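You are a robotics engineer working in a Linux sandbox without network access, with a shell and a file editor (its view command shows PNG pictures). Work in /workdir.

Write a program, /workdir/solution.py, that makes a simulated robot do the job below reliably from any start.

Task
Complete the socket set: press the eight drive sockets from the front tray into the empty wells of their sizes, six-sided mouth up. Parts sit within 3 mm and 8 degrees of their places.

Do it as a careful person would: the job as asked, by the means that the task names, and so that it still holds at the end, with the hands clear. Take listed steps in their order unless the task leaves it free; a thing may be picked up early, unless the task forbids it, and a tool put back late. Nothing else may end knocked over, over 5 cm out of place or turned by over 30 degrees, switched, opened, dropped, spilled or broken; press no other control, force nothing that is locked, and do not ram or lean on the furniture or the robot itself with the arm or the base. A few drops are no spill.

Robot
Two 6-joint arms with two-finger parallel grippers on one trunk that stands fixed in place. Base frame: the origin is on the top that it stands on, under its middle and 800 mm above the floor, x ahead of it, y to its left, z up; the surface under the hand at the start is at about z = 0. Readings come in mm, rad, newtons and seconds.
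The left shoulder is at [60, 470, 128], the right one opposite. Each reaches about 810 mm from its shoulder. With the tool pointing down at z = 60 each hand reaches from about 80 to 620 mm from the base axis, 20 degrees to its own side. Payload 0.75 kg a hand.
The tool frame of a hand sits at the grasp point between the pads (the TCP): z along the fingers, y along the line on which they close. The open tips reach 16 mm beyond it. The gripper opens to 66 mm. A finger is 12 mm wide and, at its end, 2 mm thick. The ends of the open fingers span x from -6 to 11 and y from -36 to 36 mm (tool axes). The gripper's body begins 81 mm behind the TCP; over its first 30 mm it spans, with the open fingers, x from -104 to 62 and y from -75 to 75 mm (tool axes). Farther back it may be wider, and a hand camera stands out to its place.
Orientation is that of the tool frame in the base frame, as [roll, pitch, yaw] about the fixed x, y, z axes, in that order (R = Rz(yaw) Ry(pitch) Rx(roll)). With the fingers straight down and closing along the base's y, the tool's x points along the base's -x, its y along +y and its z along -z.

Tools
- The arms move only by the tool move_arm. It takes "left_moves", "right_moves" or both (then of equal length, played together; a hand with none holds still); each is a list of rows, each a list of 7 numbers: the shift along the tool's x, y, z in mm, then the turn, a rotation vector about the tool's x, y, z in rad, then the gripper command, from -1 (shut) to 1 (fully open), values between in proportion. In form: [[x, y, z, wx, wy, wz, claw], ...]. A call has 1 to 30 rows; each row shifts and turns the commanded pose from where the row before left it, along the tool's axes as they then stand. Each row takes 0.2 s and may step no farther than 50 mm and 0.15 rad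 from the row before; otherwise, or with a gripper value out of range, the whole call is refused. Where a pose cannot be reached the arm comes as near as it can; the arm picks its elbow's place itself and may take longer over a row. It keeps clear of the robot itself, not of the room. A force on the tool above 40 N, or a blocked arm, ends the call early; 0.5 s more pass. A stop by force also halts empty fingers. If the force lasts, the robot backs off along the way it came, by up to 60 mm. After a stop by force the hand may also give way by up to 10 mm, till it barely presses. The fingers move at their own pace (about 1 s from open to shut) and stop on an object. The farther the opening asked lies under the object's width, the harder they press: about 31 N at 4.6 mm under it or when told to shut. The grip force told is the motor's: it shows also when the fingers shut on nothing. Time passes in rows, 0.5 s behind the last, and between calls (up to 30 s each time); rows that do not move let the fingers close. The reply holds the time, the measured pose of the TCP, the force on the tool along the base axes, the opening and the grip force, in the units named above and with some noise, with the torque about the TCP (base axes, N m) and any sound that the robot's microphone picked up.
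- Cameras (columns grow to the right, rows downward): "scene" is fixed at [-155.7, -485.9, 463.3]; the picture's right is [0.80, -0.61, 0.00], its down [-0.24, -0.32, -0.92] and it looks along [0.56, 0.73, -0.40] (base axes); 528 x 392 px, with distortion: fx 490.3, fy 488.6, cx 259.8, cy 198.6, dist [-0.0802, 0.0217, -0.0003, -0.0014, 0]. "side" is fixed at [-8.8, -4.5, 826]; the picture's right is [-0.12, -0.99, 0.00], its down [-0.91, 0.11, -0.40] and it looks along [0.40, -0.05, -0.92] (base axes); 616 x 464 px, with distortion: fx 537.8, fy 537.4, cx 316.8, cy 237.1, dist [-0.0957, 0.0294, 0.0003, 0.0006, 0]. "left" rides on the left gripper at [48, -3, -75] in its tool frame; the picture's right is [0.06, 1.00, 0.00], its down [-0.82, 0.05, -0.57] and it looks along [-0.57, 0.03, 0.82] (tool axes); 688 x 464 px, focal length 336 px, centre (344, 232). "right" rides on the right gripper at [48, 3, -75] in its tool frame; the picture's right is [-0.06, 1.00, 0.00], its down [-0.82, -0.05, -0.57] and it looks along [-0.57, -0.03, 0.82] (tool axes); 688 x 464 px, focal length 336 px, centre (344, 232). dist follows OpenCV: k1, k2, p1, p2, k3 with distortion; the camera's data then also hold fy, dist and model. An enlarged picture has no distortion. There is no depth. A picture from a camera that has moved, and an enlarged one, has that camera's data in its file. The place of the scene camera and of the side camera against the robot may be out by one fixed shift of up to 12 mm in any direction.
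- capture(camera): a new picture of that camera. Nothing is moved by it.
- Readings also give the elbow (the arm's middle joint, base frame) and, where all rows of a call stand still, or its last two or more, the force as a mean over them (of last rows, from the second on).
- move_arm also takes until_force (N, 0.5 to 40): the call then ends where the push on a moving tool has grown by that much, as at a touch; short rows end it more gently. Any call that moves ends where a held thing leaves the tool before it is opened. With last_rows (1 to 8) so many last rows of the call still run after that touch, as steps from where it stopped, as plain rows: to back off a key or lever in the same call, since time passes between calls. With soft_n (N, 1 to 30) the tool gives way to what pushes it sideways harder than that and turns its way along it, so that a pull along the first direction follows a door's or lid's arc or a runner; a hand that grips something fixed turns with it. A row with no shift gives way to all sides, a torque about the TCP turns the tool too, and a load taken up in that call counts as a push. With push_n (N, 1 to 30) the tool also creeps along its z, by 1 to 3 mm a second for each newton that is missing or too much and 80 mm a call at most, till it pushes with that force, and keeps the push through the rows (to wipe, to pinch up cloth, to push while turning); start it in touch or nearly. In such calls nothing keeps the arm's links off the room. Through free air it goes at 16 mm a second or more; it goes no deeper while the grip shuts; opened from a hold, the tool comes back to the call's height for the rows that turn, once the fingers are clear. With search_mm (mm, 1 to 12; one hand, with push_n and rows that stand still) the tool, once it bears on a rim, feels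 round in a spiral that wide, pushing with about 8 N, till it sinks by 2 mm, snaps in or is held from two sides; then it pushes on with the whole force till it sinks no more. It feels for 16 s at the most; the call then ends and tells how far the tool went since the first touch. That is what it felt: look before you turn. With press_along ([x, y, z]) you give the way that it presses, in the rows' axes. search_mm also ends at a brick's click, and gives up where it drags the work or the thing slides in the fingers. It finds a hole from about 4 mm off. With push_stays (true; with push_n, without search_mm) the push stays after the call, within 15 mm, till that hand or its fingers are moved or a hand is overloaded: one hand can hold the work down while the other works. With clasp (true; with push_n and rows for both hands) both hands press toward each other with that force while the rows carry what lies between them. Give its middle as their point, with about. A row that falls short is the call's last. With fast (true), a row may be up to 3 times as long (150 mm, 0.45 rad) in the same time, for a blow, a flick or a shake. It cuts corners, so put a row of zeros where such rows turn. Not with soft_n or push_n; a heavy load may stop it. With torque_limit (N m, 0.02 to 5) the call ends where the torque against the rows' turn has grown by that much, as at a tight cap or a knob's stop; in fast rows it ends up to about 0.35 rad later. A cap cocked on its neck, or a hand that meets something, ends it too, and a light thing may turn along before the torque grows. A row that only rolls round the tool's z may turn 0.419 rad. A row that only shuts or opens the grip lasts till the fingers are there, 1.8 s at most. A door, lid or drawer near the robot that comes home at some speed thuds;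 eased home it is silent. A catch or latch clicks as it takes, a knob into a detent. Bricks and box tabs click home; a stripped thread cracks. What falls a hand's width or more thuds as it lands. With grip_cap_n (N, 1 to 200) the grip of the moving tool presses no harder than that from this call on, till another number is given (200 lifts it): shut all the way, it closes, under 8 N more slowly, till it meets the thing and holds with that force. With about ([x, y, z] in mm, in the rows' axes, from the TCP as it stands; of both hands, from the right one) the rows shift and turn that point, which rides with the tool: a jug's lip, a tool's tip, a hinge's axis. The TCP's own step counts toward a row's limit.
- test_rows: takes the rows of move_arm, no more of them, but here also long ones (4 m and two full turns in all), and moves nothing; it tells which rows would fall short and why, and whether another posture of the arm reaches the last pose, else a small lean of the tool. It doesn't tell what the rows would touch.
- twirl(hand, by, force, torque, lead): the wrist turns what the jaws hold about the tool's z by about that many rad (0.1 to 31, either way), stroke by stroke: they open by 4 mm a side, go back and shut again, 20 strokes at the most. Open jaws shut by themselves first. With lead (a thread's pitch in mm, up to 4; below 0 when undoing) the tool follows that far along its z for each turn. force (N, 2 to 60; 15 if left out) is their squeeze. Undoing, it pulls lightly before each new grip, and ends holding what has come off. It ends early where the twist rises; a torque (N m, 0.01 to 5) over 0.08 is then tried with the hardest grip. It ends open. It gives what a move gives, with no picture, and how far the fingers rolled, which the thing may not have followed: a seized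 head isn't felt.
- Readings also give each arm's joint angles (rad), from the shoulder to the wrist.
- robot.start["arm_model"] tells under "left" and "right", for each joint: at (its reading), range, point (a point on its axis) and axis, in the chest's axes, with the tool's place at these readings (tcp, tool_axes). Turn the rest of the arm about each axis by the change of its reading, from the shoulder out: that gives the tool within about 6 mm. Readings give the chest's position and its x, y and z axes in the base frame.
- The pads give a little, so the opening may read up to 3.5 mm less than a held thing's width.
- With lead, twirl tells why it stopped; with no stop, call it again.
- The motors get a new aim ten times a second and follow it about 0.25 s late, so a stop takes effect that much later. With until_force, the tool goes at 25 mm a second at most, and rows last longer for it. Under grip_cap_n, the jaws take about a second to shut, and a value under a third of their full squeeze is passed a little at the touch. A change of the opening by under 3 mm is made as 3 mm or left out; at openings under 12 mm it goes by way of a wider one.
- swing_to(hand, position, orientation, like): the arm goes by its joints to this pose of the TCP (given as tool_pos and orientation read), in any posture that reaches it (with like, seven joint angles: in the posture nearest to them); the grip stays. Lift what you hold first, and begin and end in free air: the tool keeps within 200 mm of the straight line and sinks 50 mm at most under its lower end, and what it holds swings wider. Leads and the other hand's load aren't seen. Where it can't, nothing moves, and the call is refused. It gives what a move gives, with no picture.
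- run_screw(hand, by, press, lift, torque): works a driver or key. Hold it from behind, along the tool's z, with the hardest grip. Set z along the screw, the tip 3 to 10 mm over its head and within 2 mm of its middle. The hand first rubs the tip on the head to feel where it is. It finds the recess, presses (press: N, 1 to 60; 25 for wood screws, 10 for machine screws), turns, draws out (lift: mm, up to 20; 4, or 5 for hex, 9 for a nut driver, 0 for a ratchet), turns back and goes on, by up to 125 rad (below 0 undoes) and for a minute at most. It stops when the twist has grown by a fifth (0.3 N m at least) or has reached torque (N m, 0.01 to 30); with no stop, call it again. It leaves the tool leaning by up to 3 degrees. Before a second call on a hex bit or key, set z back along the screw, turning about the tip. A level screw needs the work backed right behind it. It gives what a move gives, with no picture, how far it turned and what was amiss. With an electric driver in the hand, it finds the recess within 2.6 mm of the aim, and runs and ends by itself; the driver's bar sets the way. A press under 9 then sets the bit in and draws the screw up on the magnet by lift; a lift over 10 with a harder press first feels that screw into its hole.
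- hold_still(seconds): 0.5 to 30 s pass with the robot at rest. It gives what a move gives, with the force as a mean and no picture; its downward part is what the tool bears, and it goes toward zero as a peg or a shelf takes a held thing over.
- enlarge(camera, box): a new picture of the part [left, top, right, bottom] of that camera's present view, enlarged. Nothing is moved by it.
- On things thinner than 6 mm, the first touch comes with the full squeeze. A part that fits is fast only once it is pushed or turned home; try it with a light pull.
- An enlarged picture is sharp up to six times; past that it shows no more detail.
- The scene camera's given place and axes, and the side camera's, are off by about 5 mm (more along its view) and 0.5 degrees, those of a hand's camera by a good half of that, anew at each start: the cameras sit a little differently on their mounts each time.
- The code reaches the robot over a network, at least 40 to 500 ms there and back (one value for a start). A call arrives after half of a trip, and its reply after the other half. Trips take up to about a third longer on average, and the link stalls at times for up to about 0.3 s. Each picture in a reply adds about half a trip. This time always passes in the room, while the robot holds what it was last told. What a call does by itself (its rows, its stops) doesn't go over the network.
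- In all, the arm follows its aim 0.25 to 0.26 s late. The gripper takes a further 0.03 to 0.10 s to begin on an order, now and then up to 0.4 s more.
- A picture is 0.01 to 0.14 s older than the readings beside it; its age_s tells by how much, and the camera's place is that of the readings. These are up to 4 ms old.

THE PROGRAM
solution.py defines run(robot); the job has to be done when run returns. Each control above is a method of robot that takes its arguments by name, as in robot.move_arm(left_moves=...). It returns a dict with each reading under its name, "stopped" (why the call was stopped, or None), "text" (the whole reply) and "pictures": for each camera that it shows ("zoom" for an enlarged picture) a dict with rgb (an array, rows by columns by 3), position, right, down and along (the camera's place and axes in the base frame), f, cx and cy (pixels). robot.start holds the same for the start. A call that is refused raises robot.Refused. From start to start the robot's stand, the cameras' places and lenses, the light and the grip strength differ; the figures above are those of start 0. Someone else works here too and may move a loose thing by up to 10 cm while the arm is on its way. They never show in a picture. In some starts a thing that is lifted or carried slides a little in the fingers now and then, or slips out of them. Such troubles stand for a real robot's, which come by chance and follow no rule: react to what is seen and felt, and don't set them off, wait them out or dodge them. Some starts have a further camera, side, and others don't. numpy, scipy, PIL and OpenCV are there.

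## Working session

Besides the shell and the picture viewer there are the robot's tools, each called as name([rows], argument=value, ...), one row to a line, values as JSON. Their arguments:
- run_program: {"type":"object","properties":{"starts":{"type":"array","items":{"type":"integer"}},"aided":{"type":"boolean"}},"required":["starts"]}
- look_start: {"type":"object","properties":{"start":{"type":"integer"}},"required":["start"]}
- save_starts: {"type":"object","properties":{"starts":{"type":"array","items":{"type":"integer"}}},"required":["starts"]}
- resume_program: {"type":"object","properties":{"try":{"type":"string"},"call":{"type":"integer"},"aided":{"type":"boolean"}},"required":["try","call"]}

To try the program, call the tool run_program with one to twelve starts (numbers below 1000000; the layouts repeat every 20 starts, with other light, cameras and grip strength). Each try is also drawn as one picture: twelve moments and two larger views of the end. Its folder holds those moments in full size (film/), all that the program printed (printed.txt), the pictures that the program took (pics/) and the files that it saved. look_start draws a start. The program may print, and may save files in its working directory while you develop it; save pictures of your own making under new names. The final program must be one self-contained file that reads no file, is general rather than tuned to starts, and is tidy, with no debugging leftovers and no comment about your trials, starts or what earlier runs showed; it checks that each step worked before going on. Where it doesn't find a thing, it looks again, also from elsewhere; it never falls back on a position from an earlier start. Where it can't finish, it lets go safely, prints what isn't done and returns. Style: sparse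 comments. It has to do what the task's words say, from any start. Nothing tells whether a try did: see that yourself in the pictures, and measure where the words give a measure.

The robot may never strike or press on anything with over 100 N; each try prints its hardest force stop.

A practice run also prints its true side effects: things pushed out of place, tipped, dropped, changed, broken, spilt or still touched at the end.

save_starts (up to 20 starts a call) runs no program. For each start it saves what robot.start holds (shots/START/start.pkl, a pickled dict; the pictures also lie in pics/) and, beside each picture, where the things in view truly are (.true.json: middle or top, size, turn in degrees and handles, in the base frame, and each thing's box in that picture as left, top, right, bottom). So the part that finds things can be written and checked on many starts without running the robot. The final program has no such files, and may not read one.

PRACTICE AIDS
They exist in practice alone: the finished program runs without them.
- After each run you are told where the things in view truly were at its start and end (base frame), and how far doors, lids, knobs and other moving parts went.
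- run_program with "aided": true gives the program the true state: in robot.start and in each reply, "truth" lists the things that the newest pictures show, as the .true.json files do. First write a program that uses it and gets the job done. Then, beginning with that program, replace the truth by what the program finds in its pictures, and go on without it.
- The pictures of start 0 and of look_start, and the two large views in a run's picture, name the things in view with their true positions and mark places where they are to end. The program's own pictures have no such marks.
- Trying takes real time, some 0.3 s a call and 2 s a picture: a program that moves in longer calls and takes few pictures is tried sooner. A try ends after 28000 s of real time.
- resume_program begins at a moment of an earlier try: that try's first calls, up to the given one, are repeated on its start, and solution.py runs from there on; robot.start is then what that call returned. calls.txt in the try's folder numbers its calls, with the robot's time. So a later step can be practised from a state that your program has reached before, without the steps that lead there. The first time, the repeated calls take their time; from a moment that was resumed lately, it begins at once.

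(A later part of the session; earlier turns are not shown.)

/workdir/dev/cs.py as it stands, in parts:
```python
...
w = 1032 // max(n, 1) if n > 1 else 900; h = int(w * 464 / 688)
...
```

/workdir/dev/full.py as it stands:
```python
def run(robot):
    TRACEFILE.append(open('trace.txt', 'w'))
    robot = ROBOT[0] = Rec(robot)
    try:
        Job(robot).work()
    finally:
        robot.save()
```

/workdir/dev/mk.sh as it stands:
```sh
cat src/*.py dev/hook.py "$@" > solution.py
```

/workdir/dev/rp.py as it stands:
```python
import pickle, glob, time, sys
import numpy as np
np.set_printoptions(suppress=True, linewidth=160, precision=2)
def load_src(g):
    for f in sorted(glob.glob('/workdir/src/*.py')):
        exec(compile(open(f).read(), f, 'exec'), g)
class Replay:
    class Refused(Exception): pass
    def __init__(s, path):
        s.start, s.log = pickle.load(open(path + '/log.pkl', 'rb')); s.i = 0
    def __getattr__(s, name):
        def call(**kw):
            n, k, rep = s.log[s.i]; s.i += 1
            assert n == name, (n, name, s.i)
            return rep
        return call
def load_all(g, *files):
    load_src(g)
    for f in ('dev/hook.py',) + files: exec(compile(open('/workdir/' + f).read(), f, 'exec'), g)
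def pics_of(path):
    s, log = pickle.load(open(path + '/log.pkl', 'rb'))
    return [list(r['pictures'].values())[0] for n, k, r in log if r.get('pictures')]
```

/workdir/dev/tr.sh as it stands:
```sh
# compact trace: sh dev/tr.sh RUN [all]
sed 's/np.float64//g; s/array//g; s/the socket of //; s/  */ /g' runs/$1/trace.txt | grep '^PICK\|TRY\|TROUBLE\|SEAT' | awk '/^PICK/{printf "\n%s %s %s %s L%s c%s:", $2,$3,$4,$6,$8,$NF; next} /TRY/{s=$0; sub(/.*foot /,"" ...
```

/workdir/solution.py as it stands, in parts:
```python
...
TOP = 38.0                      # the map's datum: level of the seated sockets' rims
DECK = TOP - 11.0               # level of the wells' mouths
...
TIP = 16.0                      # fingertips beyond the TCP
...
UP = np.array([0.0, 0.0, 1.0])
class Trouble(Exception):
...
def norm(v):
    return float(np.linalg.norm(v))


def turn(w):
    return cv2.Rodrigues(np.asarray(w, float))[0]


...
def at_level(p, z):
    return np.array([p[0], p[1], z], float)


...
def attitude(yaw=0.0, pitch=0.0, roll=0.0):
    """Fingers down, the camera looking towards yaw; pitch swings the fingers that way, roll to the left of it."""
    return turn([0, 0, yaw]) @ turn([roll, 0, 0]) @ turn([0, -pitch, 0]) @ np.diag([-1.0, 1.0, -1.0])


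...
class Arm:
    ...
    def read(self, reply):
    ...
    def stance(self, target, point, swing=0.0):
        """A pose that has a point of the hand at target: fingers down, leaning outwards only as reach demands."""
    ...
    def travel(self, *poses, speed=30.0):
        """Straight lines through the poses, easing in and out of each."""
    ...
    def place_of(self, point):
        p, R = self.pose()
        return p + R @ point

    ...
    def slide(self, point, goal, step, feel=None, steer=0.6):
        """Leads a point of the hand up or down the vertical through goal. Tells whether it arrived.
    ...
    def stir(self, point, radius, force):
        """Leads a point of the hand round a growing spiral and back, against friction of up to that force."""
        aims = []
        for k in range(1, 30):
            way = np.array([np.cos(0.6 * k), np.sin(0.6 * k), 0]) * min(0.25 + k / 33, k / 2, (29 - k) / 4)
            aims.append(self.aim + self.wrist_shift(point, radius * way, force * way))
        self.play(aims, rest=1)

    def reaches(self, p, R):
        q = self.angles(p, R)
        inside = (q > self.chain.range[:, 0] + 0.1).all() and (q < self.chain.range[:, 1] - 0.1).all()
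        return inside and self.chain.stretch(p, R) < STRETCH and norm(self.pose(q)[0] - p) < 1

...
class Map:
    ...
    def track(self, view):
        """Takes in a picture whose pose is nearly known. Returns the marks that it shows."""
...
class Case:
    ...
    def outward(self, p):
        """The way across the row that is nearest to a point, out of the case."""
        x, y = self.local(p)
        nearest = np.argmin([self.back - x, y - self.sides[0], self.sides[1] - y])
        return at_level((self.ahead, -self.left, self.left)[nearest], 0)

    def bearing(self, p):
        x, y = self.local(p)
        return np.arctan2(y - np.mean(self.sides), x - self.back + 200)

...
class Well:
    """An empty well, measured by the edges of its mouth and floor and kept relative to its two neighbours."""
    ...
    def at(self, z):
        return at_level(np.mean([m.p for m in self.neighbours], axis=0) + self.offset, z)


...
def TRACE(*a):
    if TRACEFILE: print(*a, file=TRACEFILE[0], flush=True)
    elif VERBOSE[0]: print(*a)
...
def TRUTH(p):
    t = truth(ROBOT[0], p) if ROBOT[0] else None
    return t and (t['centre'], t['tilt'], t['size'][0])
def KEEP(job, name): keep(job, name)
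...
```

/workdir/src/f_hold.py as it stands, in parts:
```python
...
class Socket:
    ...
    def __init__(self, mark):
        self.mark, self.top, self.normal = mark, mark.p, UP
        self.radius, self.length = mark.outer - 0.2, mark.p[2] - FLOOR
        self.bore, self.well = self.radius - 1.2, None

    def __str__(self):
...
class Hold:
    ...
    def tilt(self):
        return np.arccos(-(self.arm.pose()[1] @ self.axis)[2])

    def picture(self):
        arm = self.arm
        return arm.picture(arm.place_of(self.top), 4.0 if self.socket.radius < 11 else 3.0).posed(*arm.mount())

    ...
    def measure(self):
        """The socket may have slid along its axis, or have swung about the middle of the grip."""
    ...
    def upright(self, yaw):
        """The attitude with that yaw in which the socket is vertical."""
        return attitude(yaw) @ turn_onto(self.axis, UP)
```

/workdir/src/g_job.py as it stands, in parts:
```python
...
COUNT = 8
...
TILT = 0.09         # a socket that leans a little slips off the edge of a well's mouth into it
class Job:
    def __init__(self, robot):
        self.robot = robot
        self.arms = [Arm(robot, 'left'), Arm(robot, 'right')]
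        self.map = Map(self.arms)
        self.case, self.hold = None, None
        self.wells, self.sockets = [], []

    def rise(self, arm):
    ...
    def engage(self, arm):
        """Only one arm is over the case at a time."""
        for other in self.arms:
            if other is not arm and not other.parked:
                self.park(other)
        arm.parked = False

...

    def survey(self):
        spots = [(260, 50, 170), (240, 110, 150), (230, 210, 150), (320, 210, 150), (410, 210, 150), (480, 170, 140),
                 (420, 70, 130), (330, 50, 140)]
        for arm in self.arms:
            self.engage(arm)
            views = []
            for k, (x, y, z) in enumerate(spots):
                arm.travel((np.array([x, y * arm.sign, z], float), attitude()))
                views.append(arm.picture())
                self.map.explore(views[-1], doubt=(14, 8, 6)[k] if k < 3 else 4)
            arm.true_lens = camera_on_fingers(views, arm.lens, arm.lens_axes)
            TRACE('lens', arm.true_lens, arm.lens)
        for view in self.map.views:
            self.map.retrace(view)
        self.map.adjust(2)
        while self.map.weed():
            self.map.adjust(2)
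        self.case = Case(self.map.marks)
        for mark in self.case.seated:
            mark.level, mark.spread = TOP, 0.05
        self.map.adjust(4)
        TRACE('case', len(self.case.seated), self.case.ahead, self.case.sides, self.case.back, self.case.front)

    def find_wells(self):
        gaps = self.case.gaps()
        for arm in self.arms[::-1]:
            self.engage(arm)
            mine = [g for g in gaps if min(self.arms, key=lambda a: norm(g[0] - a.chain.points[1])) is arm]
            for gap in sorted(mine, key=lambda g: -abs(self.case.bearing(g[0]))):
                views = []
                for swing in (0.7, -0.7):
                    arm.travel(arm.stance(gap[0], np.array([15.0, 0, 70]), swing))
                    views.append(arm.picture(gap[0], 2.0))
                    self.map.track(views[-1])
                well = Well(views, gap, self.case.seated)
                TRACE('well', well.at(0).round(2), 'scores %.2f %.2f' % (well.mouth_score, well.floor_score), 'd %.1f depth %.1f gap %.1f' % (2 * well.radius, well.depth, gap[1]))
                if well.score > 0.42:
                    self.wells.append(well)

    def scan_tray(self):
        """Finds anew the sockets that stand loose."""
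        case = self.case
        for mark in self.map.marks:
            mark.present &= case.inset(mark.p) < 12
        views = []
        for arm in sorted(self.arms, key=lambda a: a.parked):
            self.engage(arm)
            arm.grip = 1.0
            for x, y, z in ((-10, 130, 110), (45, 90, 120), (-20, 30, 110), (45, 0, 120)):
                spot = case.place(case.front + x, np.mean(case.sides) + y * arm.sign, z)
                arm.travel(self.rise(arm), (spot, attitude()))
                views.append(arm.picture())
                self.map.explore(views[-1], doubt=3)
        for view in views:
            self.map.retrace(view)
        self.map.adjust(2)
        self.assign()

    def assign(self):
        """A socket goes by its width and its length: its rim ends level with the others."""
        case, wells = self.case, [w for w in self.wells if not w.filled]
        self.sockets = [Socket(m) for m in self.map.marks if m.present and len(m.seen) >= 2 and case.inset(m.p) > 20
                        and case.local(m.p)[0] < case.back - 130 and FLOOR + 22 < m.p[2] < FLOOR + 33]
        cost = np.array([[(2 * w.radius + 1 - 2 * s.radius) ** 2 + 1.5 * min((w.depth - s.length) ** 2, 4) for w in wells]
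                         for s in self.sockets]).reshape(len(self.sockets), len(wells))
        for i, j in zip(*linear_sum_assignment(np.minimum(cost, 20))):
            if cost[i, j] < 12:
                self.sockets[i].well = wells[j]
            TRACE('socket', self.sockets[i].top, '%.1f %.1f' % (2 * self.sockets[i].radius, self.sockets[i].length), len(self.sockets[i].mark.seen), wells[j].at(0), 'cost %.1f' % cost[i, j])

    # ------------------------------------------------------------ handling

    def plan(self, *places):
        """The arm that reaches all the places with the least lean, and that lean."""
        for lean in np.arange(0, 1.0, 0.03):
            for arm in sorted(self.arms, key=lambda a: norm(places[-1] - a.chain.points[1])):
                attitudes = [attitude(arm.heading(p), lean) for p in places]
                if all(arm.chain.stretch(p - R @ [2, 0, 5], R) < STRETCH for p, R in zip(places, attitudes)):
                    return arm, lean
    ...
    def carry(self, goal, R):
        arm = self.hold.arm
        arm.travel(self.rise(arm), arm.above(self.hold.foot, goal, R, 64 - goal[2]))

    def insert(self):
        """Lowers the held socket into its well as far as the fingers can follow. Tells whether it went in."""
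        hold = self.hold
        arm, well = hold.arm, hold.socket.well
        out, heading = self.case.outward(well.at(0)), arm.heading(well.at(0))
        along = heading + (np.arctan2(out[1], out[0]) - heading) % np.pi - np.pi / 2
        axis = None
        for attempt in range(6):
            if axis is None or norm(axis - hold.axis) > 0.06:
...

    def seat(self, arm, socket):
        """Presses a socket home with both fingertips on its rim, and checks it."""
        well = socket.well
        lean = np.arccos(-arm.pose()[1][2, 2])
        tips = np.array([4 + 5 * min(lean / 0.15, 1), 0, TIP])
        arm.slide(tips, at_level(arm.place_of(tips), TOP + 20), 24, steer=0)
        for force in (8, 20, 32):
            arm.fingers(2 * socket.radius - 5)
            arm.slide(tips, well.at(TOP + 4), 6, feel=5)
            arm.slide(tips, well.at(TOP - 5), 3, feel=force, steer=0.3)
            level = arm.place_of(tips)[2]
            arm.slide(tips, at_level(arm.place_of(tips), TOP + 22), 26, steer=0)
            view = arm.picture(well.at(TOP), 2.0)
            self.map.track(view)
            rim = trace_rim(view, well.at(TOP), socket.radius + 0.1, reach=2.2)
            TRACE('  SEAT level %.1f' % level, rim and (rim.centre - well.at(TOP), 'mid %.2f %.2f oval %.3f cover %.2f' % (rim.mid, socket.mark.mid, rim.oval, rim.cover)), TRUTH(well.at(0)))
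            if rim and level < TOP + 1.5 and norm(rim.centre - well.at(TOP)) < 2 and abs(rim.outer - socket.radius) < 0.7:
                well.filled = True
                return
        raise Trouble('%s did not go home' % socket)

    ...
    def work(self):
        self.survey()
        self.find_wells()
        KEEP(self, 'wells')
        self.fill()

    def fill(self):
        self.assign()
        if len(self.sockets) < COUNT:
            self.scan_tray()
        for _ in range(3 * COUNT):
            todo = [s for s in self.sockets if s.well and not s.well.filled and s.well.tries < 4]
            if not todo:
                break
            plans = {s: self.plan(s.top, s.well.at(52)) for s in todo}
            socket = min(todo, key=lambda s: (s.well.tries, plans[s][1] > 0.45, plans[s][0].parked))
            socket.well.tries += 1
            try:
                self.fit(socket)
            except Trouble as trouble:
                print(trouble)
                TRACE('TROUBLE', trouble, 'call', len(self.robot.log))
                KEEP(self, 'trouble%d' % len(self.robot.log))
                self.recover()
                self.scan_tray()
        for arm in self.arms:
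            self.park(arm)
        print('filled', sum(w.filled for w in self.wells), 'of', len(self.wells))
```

```bash
cd /workdir && for s in 5 6 7 8 9 11; do echo == $s; sh dev/tr.sh 025_start$s | sed 's/\[ /[/g'; done 2>&1 | cut -c1-260
```

```text
== 5

14 x 27 left L0 c71: [0.4 0.6 -5.6] t 5.0  S37.9
28 x 30 left L9 c112: [1.6 0.8 -5.6] t 4.8  S38.2
25 x 30 left L2 c156: [2. 0.2 -6.1] t 4.9  S38.4
11 x 25 left L15 c197: [0.8 0.5 -5.7] t 4.9  S37.9
19 x 27 left L0 c242: [1.4 4. -5.3] t 7.8  [-0.5 -0.6 -0.3] t 4.6  [-0. -3.4 6.7] t 10.5  [2.1 -0.4 1.9] t 5.1  [1.8 2.6 -2.8] t 4.4  [2. -2.9 8.1] t 5.5  !20 x 27 mm was put back for a new grasp call 392
22 x 30 right L2 c409: [2. 0.4 -6.2] t 5.0  S36.6
14 x 25 right L2 c457: [1.3 0.1 0.3] t 4.9  [-0.3 -1.4 -5.1] t 5.6  S38.3
18 x 27 right L0 c520: [2.1 0.1 -5.9] t 4.8  S36.9
19 x 27 left L0 c566: [1.9 1.4 -4.9] t 5.2  S36.7
== 6

25 x 30 left L7 c71: [-0.4 -2.4 0.5] t 5.0  [-0. 0. -5.5] t 4.8  S38.8
11 x 25 left L22 c134: [0.9 0.2 -5.1] t 5.8  S38.4
28 x 30 left L19 c178: [-0. 0.6 -6.6] t 4.6  S38.7
14 x 27 left L0 c224: [0.1 0.7 -5.5] t 6.1  S38.1
19 x 27 left L0 c267: [1.6 -0.4 3.8] t 5.3  [0.1 -0.3 -3.8] t 4.5  S38.4
18 x 27 right L0 c335: [-0.2 0.5 -4.9] t 5.2  S38.4
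14 x 25 right L9 c381: [-0.5 -0.4 -5.9] t 5.6  S38.6
22 x 30 right L12 c425: [0.4 1. -5.6] t 4.9  S38.6
== 7

14 x 27 left L5 c71: [-0.4 0.4 -5.5] t 5.3  S37.9
19 x 27 left L0 c115: [0.2 0.4 -4.7] t 5.0  S38.0
25 x 30 left L14 c160: [-0.3 1.5 -5.6] t 7.0  S36.1
28 x 30 right L10 c215: [-0. 1.5 -5. ] t 5.2  S39.5 S39.5 S39.1
14 x 25 right L0 c301: [0.3 -0.5 -5. ] t 5.7  S38.5
22 x 30 right L0 c345: [0.3 1.3 -6.6] t 4.9  S39.2
18 x 27 right L0 c394: [2.4 1.5 4.3] t 5.6  [1.3 -0. 4.7] t 5.3  [0.1 -0.3 -3.8] t 6.0  S38.6
12 x 25 right L0 c482: !11 x 25 mm was put back for a new grasp call 512
11 x 25 left L0 c529: [-0.1 0.6 -5.1] t 5.4  S38.0
== 8

25 x 30 left L2 c71: [-0.7 0.1 -5.3] t 4.9  S38.4
14 x 27 left L0 c117: [0.3 0.4 -5.6] t 5.0  S37.8
28 x 30 left L9 c163: [-1.1 -0.3 -5.4] t 4.8  S38.1
19 x 27 left L0 c210: [1.7 -0.5 4.1] t 4.8  [1.2 0.3 4.2] t 4.5  [-2.7 -3.3 0.6] t 4.1  [2.6 -1.5 4.5] t 5.2  [-0.6 0.3 -5.2] t 4.3  S37.9
12 x 25 left L15 c336: [0.1 0.1 -5.3] t 5.3  S37.8
23 x 30 right L3 c380: [-0.5 -1.1 -5.3] t 4.8  S39.1
14 x 25 right L3 c426: [0.3 -1.2 -5.9] t 5.4  S39.2
18 x 27 right L0 c471: !18 x 27 mm was put back for a new grasp call 506
18 x 27 right L0 c523: [2.6 0.8 4.4] t 5.6  [2.3 1.1 4.1] t 5.4  [-0.9 0.5 -5.5] t 4.9  S39.1
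== 9

12 x 25 left L21 c71: [-0.1 0.5 -5.8] t 5.5  S38.5
25 x 30 left L7 c114: [1.6 0.2 -5.3] t 5.1  S39.0
28 x 30 left L19 c154: [1.6 0.1 -5. ] t 4.7  S38.9
14 x 27 left L0 c198: [-0.2 0.3 -6.4] t 5.9  S38.7
19 x 27 left L0 c246: [1.8 0.3 -5.5] t 5.0  S38.5
18 x 27 right L0 c294: [2.8 -1.7 -5.7] t 5.2  S38.0
14 x 25 right L10 c340: [0.2 -0.8 -4.9] t 5.3  S38.5
22 x 30 right L14 c383: [3.3 1.5 -1.3] t 10.2  !22 x 30 mm was put back for a new grasp call 439
22 x 30 right L14 c456: [1.9 -0.7 -4.1] t 5.3  S38.5
== 11

25 x 30 left L2 c71: [0.6 -0.8 -5.3] t 5.0  S38.3
28 x 30 left L9 c114: [0.4 -0.8 -4.6] t 4.8  S38.3
14 x 27 left L0 c158: [-0.2 0.4 -5.6] t 5.6  S37.8
11 x 25 left L15 c203: [-2.4 0.6 -6.1] t 9.0  S38.3
19 x 27 left L0 c246: [-0.1 0.9 0.5] t 6.9  [1.4 -1. -5.2] t 5.4  S38.3
23 x 30 right L2 c317: [0.3 -0.7 -3.9] t 4.5  S38.4
14 x 25 right L2 c371: [-1.4 -0.7 -5.3] t 6.1  S38.2
18 x 27 right L0 c415: [2.4 1.4 4.2] t 5.6  [0.6 -2. -6.7] t 10.1  S38.4
```

```bash
cd /workdir && cat dev/w4.py dev/w6.py dev/cs.py; grep -n "held\|TRY\|PICK" runs/025_start9/trace.txt | tail -14 | sed 's/  */ /g' | cut -c1-220
```

```text
"""replays runs with their own solution.py and dumps the in-hand pictures"""
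import sys, os
from rp import *
out = []
for run in sys.argv[2:]:
    g = {}
    exec(compile(open('runs/%s/solution.py' % run).read(), 'sol', 'exec'), g)
    g['VERBOSE'][0] = False; g['KEEP'] = lambda *a: None
    rp = Replay('runs/' + run); robot = g['ROBOT'][0] = g['Rec'](rp)
    Hold = g['Hold']; op = Hold.picture; om = Hold.measure; oc = Hold.calibrate
    def pic(self):
        self.last = op(self); return self.last
    def wrap(f, kind):
        def h(self):
            before = (self.top.copy(), self.axis.copy(), self.socket.radius)
            ok = f(self); v = self.last
            out.append(dict(run=run, call=rp.i, kind=kind, rgb=list(rp.log[rp.i - 1][2]['pictures'].values())[0]['rgb'], f=v.f, c=v.c, C=v.C, R=v.R, before=before, after=(self.top.copy(), self.axis.copy(), self.socket.radius), ok=ok,
                            length=self.socket.length, well=self.socket.well.radius, mid=self.socket.mark.mid, pose=self.arm.pose(), truth=g['TRUTH'](self.arm.place_of((self.top + self.foot) / 2))))
            return ok
        return h
    Hold.picture, Hold.measure, Hold.calibrate = pic, wrap(om, 'm'), wrap(oc, 'c')
    t = time.time()
    try: g['Job'](robot).work()
    except Exception as e: print('ended', repr(e))
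    print(run, rp.i, len(rp.log), time.time() - t)
pickle.dump(out, open(sys.argv[1], 'wb'))
print(len(out))
from rp import *
import w5
from w5 import *
for i, d in enumerate(D):
    v = mkview(d); sl = image_slopes(v, v.f / 600)
    if d['kind'] == 'c':
        top, ax, r = d['after']
        bore = max(r - np.arange(0.7, 2.0, 0.05), key=lambda x: circle_scores(v, sl, x, top, ax)); continue
    class A: width = 0
    s = Socket.__new__(Socket); s.radius, s.bore, s.length = d['before'][2], bore, d['length']
    h = Hold(A, s, d['before'][0], d['before'][1]); h.picture = lambda: v
    out = []
    w5.g['TRACE'] = lambda *a: out.append(a)
    h.measure()
    t = np.degrees(np.arccos(-(d['pose'][1] @ h.axis)[2]))
    print('%d w%.2f %s %.0f/%s' % (i, s.radius - bore, out[0][3][6:10], t, d['truth'] and d['truth'][1]), end=' | ')
"""sheet of pictures by run:call (1-based call number, nearest picture at or before)"""
import sys, cv2, pickle, numpy as np
logs = {}; sel = []
for a in sys.argv[1:]:
    run, c = a.split(':')
    if run not in logs: logs[run] = pickle.load(open('runs/%s/log.pkl' % run, 'rb'))[1]
    i = int(c) - 1
    while not logs[run][i][2].get('pictures'): i -= 1
    im = list(logs[run][i][2]['pictures'].values())[0]['rgb'].copy()
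    cv2.putText(im, '%s:%d' % (run, i + 1), (5, 25), 0, 0.8, (255, 255, 0), 2)
    sel.append(im)
n = 1 if len(sel) == 1 else 2 if len(sel) <= 4 else 3
w = 1032 // max(n, 1) if n > 1 else 900; h = int(w * 464 / 688)
sel = [cv2.resize(i, (w, h), interpolation=cv2.INTER_AREA) for i in sel]
while len(sel) % n: sel.append(sel[0] * 0)
cv2.imwrite('v/a.png', np.vstack([np.hstack(sel[i:i+n]) for i in range(0, len(sel), n)])[..., ::-1])
253: TRY 0 foot [ 2.8 -1.7 -5.7] tip z 37.0 tilt 5.2 ([512.0, -152.0, 35.0], 4, 19.0) call 325
266:PICK the socket of 14 x 25 mm right lean 10 [331.77 66.34 32.84] call 340
278: held [ 0.88 -0.61 5.24] 9.1 score 0.96 unswung 0.96 13.2
292: held [ 0.85 -0.61 5.1 ] 9.1 score 0.96 unswung 0.96 13.2
293: TRY 0 foot [ 0.2 -0.8 -4.9] tip z 36.1 tilt 5.3 ([326.0, -217.0, 35.0], 5, 14.0) call 369
305:PICK the socket of 22 x 30 mm right lean 14 [312.57 23.37 37.89] call 383
316: held [ 2.85 -0.67 4.12] 13.6 score 0.51 unswung 0.51 21.6
336: held [ 3.78 -0.67 3.51] 4.6 score 0.62 unswung 0.47 21.6
337: TRY 0 foot [ 3.3 1.5 -1.3] tip z 43.5 tilt 10.2 ([509.0, -56.0, 41.0], 10, 24.0) call 417
343: held [ 3.81 -0.67 3.96] 4.6 score 0.88 unswung 0.88 21.6
359:PICK the socket of 22 x 30 mm right lean 14 [323.18 3.26 37.26] call 456
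371: held [ 2.98 -0.57 4.4 ] 13.8 score 0.65 unswung 0.65 21.6
388: held [ 3.3 -0.57 4.17] 10.4 score 0.66 unswung 0.54 21.6
389: TRY 0 foot [ 1.9 -0.7 -4.1] tip z 41.0 tilt 5.3 ([508.0, -57.0, 38.0], 5, 24.0) call 489
```

```bash
cd /workdir && python - <<'E'
import pickle
s,log=pickle.load(open('runs/025_start9/log.pkl','rb'))
print([(i+1,n) for i,(n,k,r) in enumerate(log) if n in('enlarge',) and 335<i<500])
E
python dev/cs.py 025_start9:350 025_start9:358 025_start9:369 025_start9:393 025_start9:401 025_start9:417
```

```text
[(340, 'enlarge'), (350, 'enlarge'), (356, 'enlarge'), (369, 'enlarge'), (383, 'enlarge'), (393, 'enlarge'), (398, 'enlarge'), (417, 'enlarge'), (424, 'enlarge'), (468, 'enlarge'), (473, 'enlarge'), (489, 'enlarge')]
```

View /workdir/v/a.png

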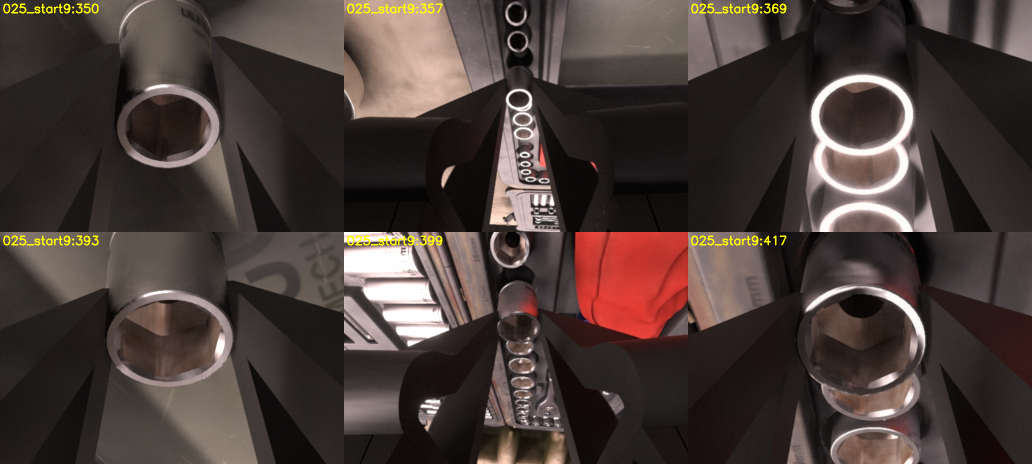

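```bash
cd /workdir && cp -r src dev/src_025 && python - <<'E'
import re
p='src/g_job.py'; s=open(p).read()

a=s.index("    def find_wells(self):"); b=s.index("    def scan_tray(self):")
s=s[:a]+'''    def look_into(self, arm, gap):
        """Measures the well in a gap, from further sides while the pictures leave doubt."""
        views = []
        for swing, ahead in ((0.7, 15), (-0.7, 15), (-0.25, 25), (0.25, 5)):
            arm.travel(arm.stance(gap[0], np.array([ahead, 0, 70.0]), swing))
            views.append(arm.picture(gap[0], 2.0))
            self.map.track(views[-1])
            if len(views) > 1:
                well = Well(views, gap, self.case.seated)
                TRACE('well', well.at(0).round(2), 'scores %.2f %.2f' % (well.mouth_score, well.floor_score), 'd %.1f depth %.1f gap %.1f' % (2 * well.radius, well.depth, gap[1]))
                if well.score > 0.47 or max(well.mouth_score, well.floor_score) < 0.33:
                    break
        return well

    def find_wells(self):
        gaps, wells = self.case.gaps(), []
        for arm in self.arms[::-1]:
            self.engage(arm)
            mine = [g for g in gaps if min(self.arms, key=lambda a: norm(g[0] - a.chain.points[1])) is arm]
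            wells += [self.look_into(arm, gap) for gap in sorted(mine, key=lambda g: -abs(self.case.bearing(g[0])))]
        self.wells = sorted((w for w in wells if w.score > 0.33), key=lambda w: -w.score)[:COUNT]
        if len(self.wells) < COUNT:
            raise Trouble('only %d empty wells were found' % len(self.wells))
        graded = np.polyfit([w.radius for w in self.wells], [w.depth for w in self.wells], 1)
        for well in self.wells:
            well.takes = np.array([well.radius + 0.5, np.polyval(graded, well.radius)])

'''+s[b:]

a=s.index("        cost = np.array([[(2 * w.radius"); b=s.index("    # ------------------------------------------------------------ handling")
s=s[:a]+'''        cost = np.array([[(w.takes - s.size) ** 2 @ [4, 1.5] for w in wells] for s in self.sockets])
        cost = cost.reshape(len(self.sockets), len(wells))
        for i, j in zip(*linear_sum_assignment(np.minimum(cost, 30))):
            if cost[i, j] < (3 if self.sized else 15):
                self.sockets[i].well = wells[j]
            TRACE('socket', self.sockets[i].top, '%.1f %.1f' % (2 * self.sockets[i].radius, self.sockets[i].length), len(self.sockets[i].mark.seen), wells[j].at(0), 'cost %.1f' % cost[i, j])
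        placed = [s for s in self.sockets if s.well]
        if not self.sized and len(placed) == len(wells):
            self.sized = True
            for socket in placed:
                socket.well.takes = socket.size

'''+s[b:]
s=s.replace("        self.wells, self.sockets = [], []\n","        self.wells, self.sockets, self.sized = [], [], False\n")

a=s.index("    def insert(self):"); b=s.index("    def seat(self")
s=s[:a]+'''    def approach(self):
        """Brings the held socket over its well and takes its bearings there. Tells whether it can go on."""
        hold = self.hold
        arm, well = hold.arm, hold.socket.well
        out, heading = self.case.outward(well.at(0)), arm.heading(well.at(0))
        along = heading + (np.arctan2(out[1], out[0]) - heading) % np.pi - np.pi / 2
        for _ in range(3):
            axis = hold.axis
            attitudes = [turn(TILT * np.cross(out, UP)) @ hold.upright(yaw) for yaw in (along, heading)] + [hold.upright(heading)]
            R = next((R for R in attitudes if arm.reaches(well.at(DECK) - R @ hold.foot, R)), None)
            if R is None:
                return False
            self.carry(well.at(DECK), R)
            arm.slide(hold.foot, well.at(48), 5)
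            if not hold.measure() or hold.top[2] > TIP - 3:
                return False
            if norm(axis - hold.axis) < 0.06:
                break
        shown = self.map.track(arm.picture())
        TRACE('   shown', len(shown), 'fix', arm.fix[:3], TRUTH(well.at(0)), arm.place_of((hold.top + hold.foot) / 2))
        return True

    def sink(self, aim):
        """Feels the socket's foot into the well, as far as the fingers can follow. Returns its height over the mouth."""
        arm, foot, well = self.hold.arm, self.hold.foot, self.hold.socket.well
        if arm.place_of(foot)[2] > TOP + 4:
            arm.slide(foot, well.at(TOP + 3) + aim, 4)
        arm.slide(foot, well.at(DECK + 6) + aim, 3.5, feel=3)
        for k in range(3):
            arm.slide(foot, well.at(DECK - 5.5) + aim, 1.5, feel=2 + 0.5 * k, steer=0.4)
            height = arm.place_of(foot)[2] - DECK
            TRACE('    at', (arm.place_of(foot) - well.at(0)).round(1), arm.force[2], arm.rub)
            if k == 2 or not -4 < height < 2.5:
                return height
            arm.stir(foot, 1.5 + 0.5 * k, 0.8 + 0.2 * k)

    def insert(self):
        """Tells whether the held socket went into its well. One that stops high stands on the case's outer ledge."""
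        hold = self.hold
        arm, well = hold.arm, hold.socket.well
        out = self.case.outward(well.at(0))
        aim, axis = 0.3 * out, None
        for attempt in range(7):
            if (attempt % 3 == 0 or norm(axis - hold.axis) > 0.06) and not self.approach():
                return False
            axis = hold.axis
            height = self.sink(aim)
            seen = hold.measure()
            foot = arm.place_of(hold.foot) - well.at(DECK)
            TRACE('  TRY', attempt, 'foot', foot.round(1), 'tip z %.1f' % arm.place_of(np.array([3, 0, TIP]))[2], 'tilt %.1f' % np.degrees(hold.tilt()), TRUTH(well.at(0)), 'call', len(self.robot.log))
            if seen and foot[2] < -3.3 and norm(foot[:2]) < 3.5 + 1.5 * (foot[2] < -4.5) and hold.tilt() < 0.22:
                return True
            aim = aim - 0.9 * out if height > 2.5 and aim @ out > -1 else 1.1 * turn([0, 0, 2.4 * (attempt + 1)]) @ out
            arm.slide(hold.foot, at_level(arm.place_of(hold.foot), max(height, 0) + DECK + 8), 5, steer=0.3)
        return False

'''+s[b:]

s=s.replace('''        self.survey()
        self.find_wells()
        KEEP(self, 'wells')
''','''        for attempt in range(3):
            try:
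                self.survey(turn([0, 0, 2.0 * attempt]) @ [0.0, 18.0, 0.0] * (attempt > 0))
                self.find_wells()
                break
            except Trouble as trouble:
                print(trouble)
                TRACE('TROUBLE', trouble, 'call', len(self.robot.log))
        KEEP(self, 'wells')
''')
s=s.replace("    def survey(self):\n","    def survey(self, shift):\n        self.map = Map(self.arms)\n")
s=s.replace("arm.travel((np.array([x, y * arm.sign, z], float), attitude()))","arm.travel((np.array([x, y * arm.sign, z]) + shift, attitude()))")
s=s.replace("        if len(self.sockets) < COUNT:\n            self.scan_tray()","        if not self.sized:\n            self.scan_tray()")
open(p,'w').write(s)

p='src/f_hold.py'; s=open(p).read()
s=s.replace("        self.bore, self.well = self.radius - 1.2, None\n","        self.size = np.array([self.radius, self.length])\n        self.bore, self.well = self.radius - 1.2, None\n")
open(p,'w').write(s)
E
sh dev/mk.sh dev/full.py; python -c "
import ast;ast.parse(open('/workdir/solution.py').read())"; sed -n 1,60p src/g_job.py >/dev/null; python dev/cs.py 023_start1:321 023_start1:325 023_start1:329 023_start2:177 023_start2:181 023_start2:188
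```

```text
(no output)
```

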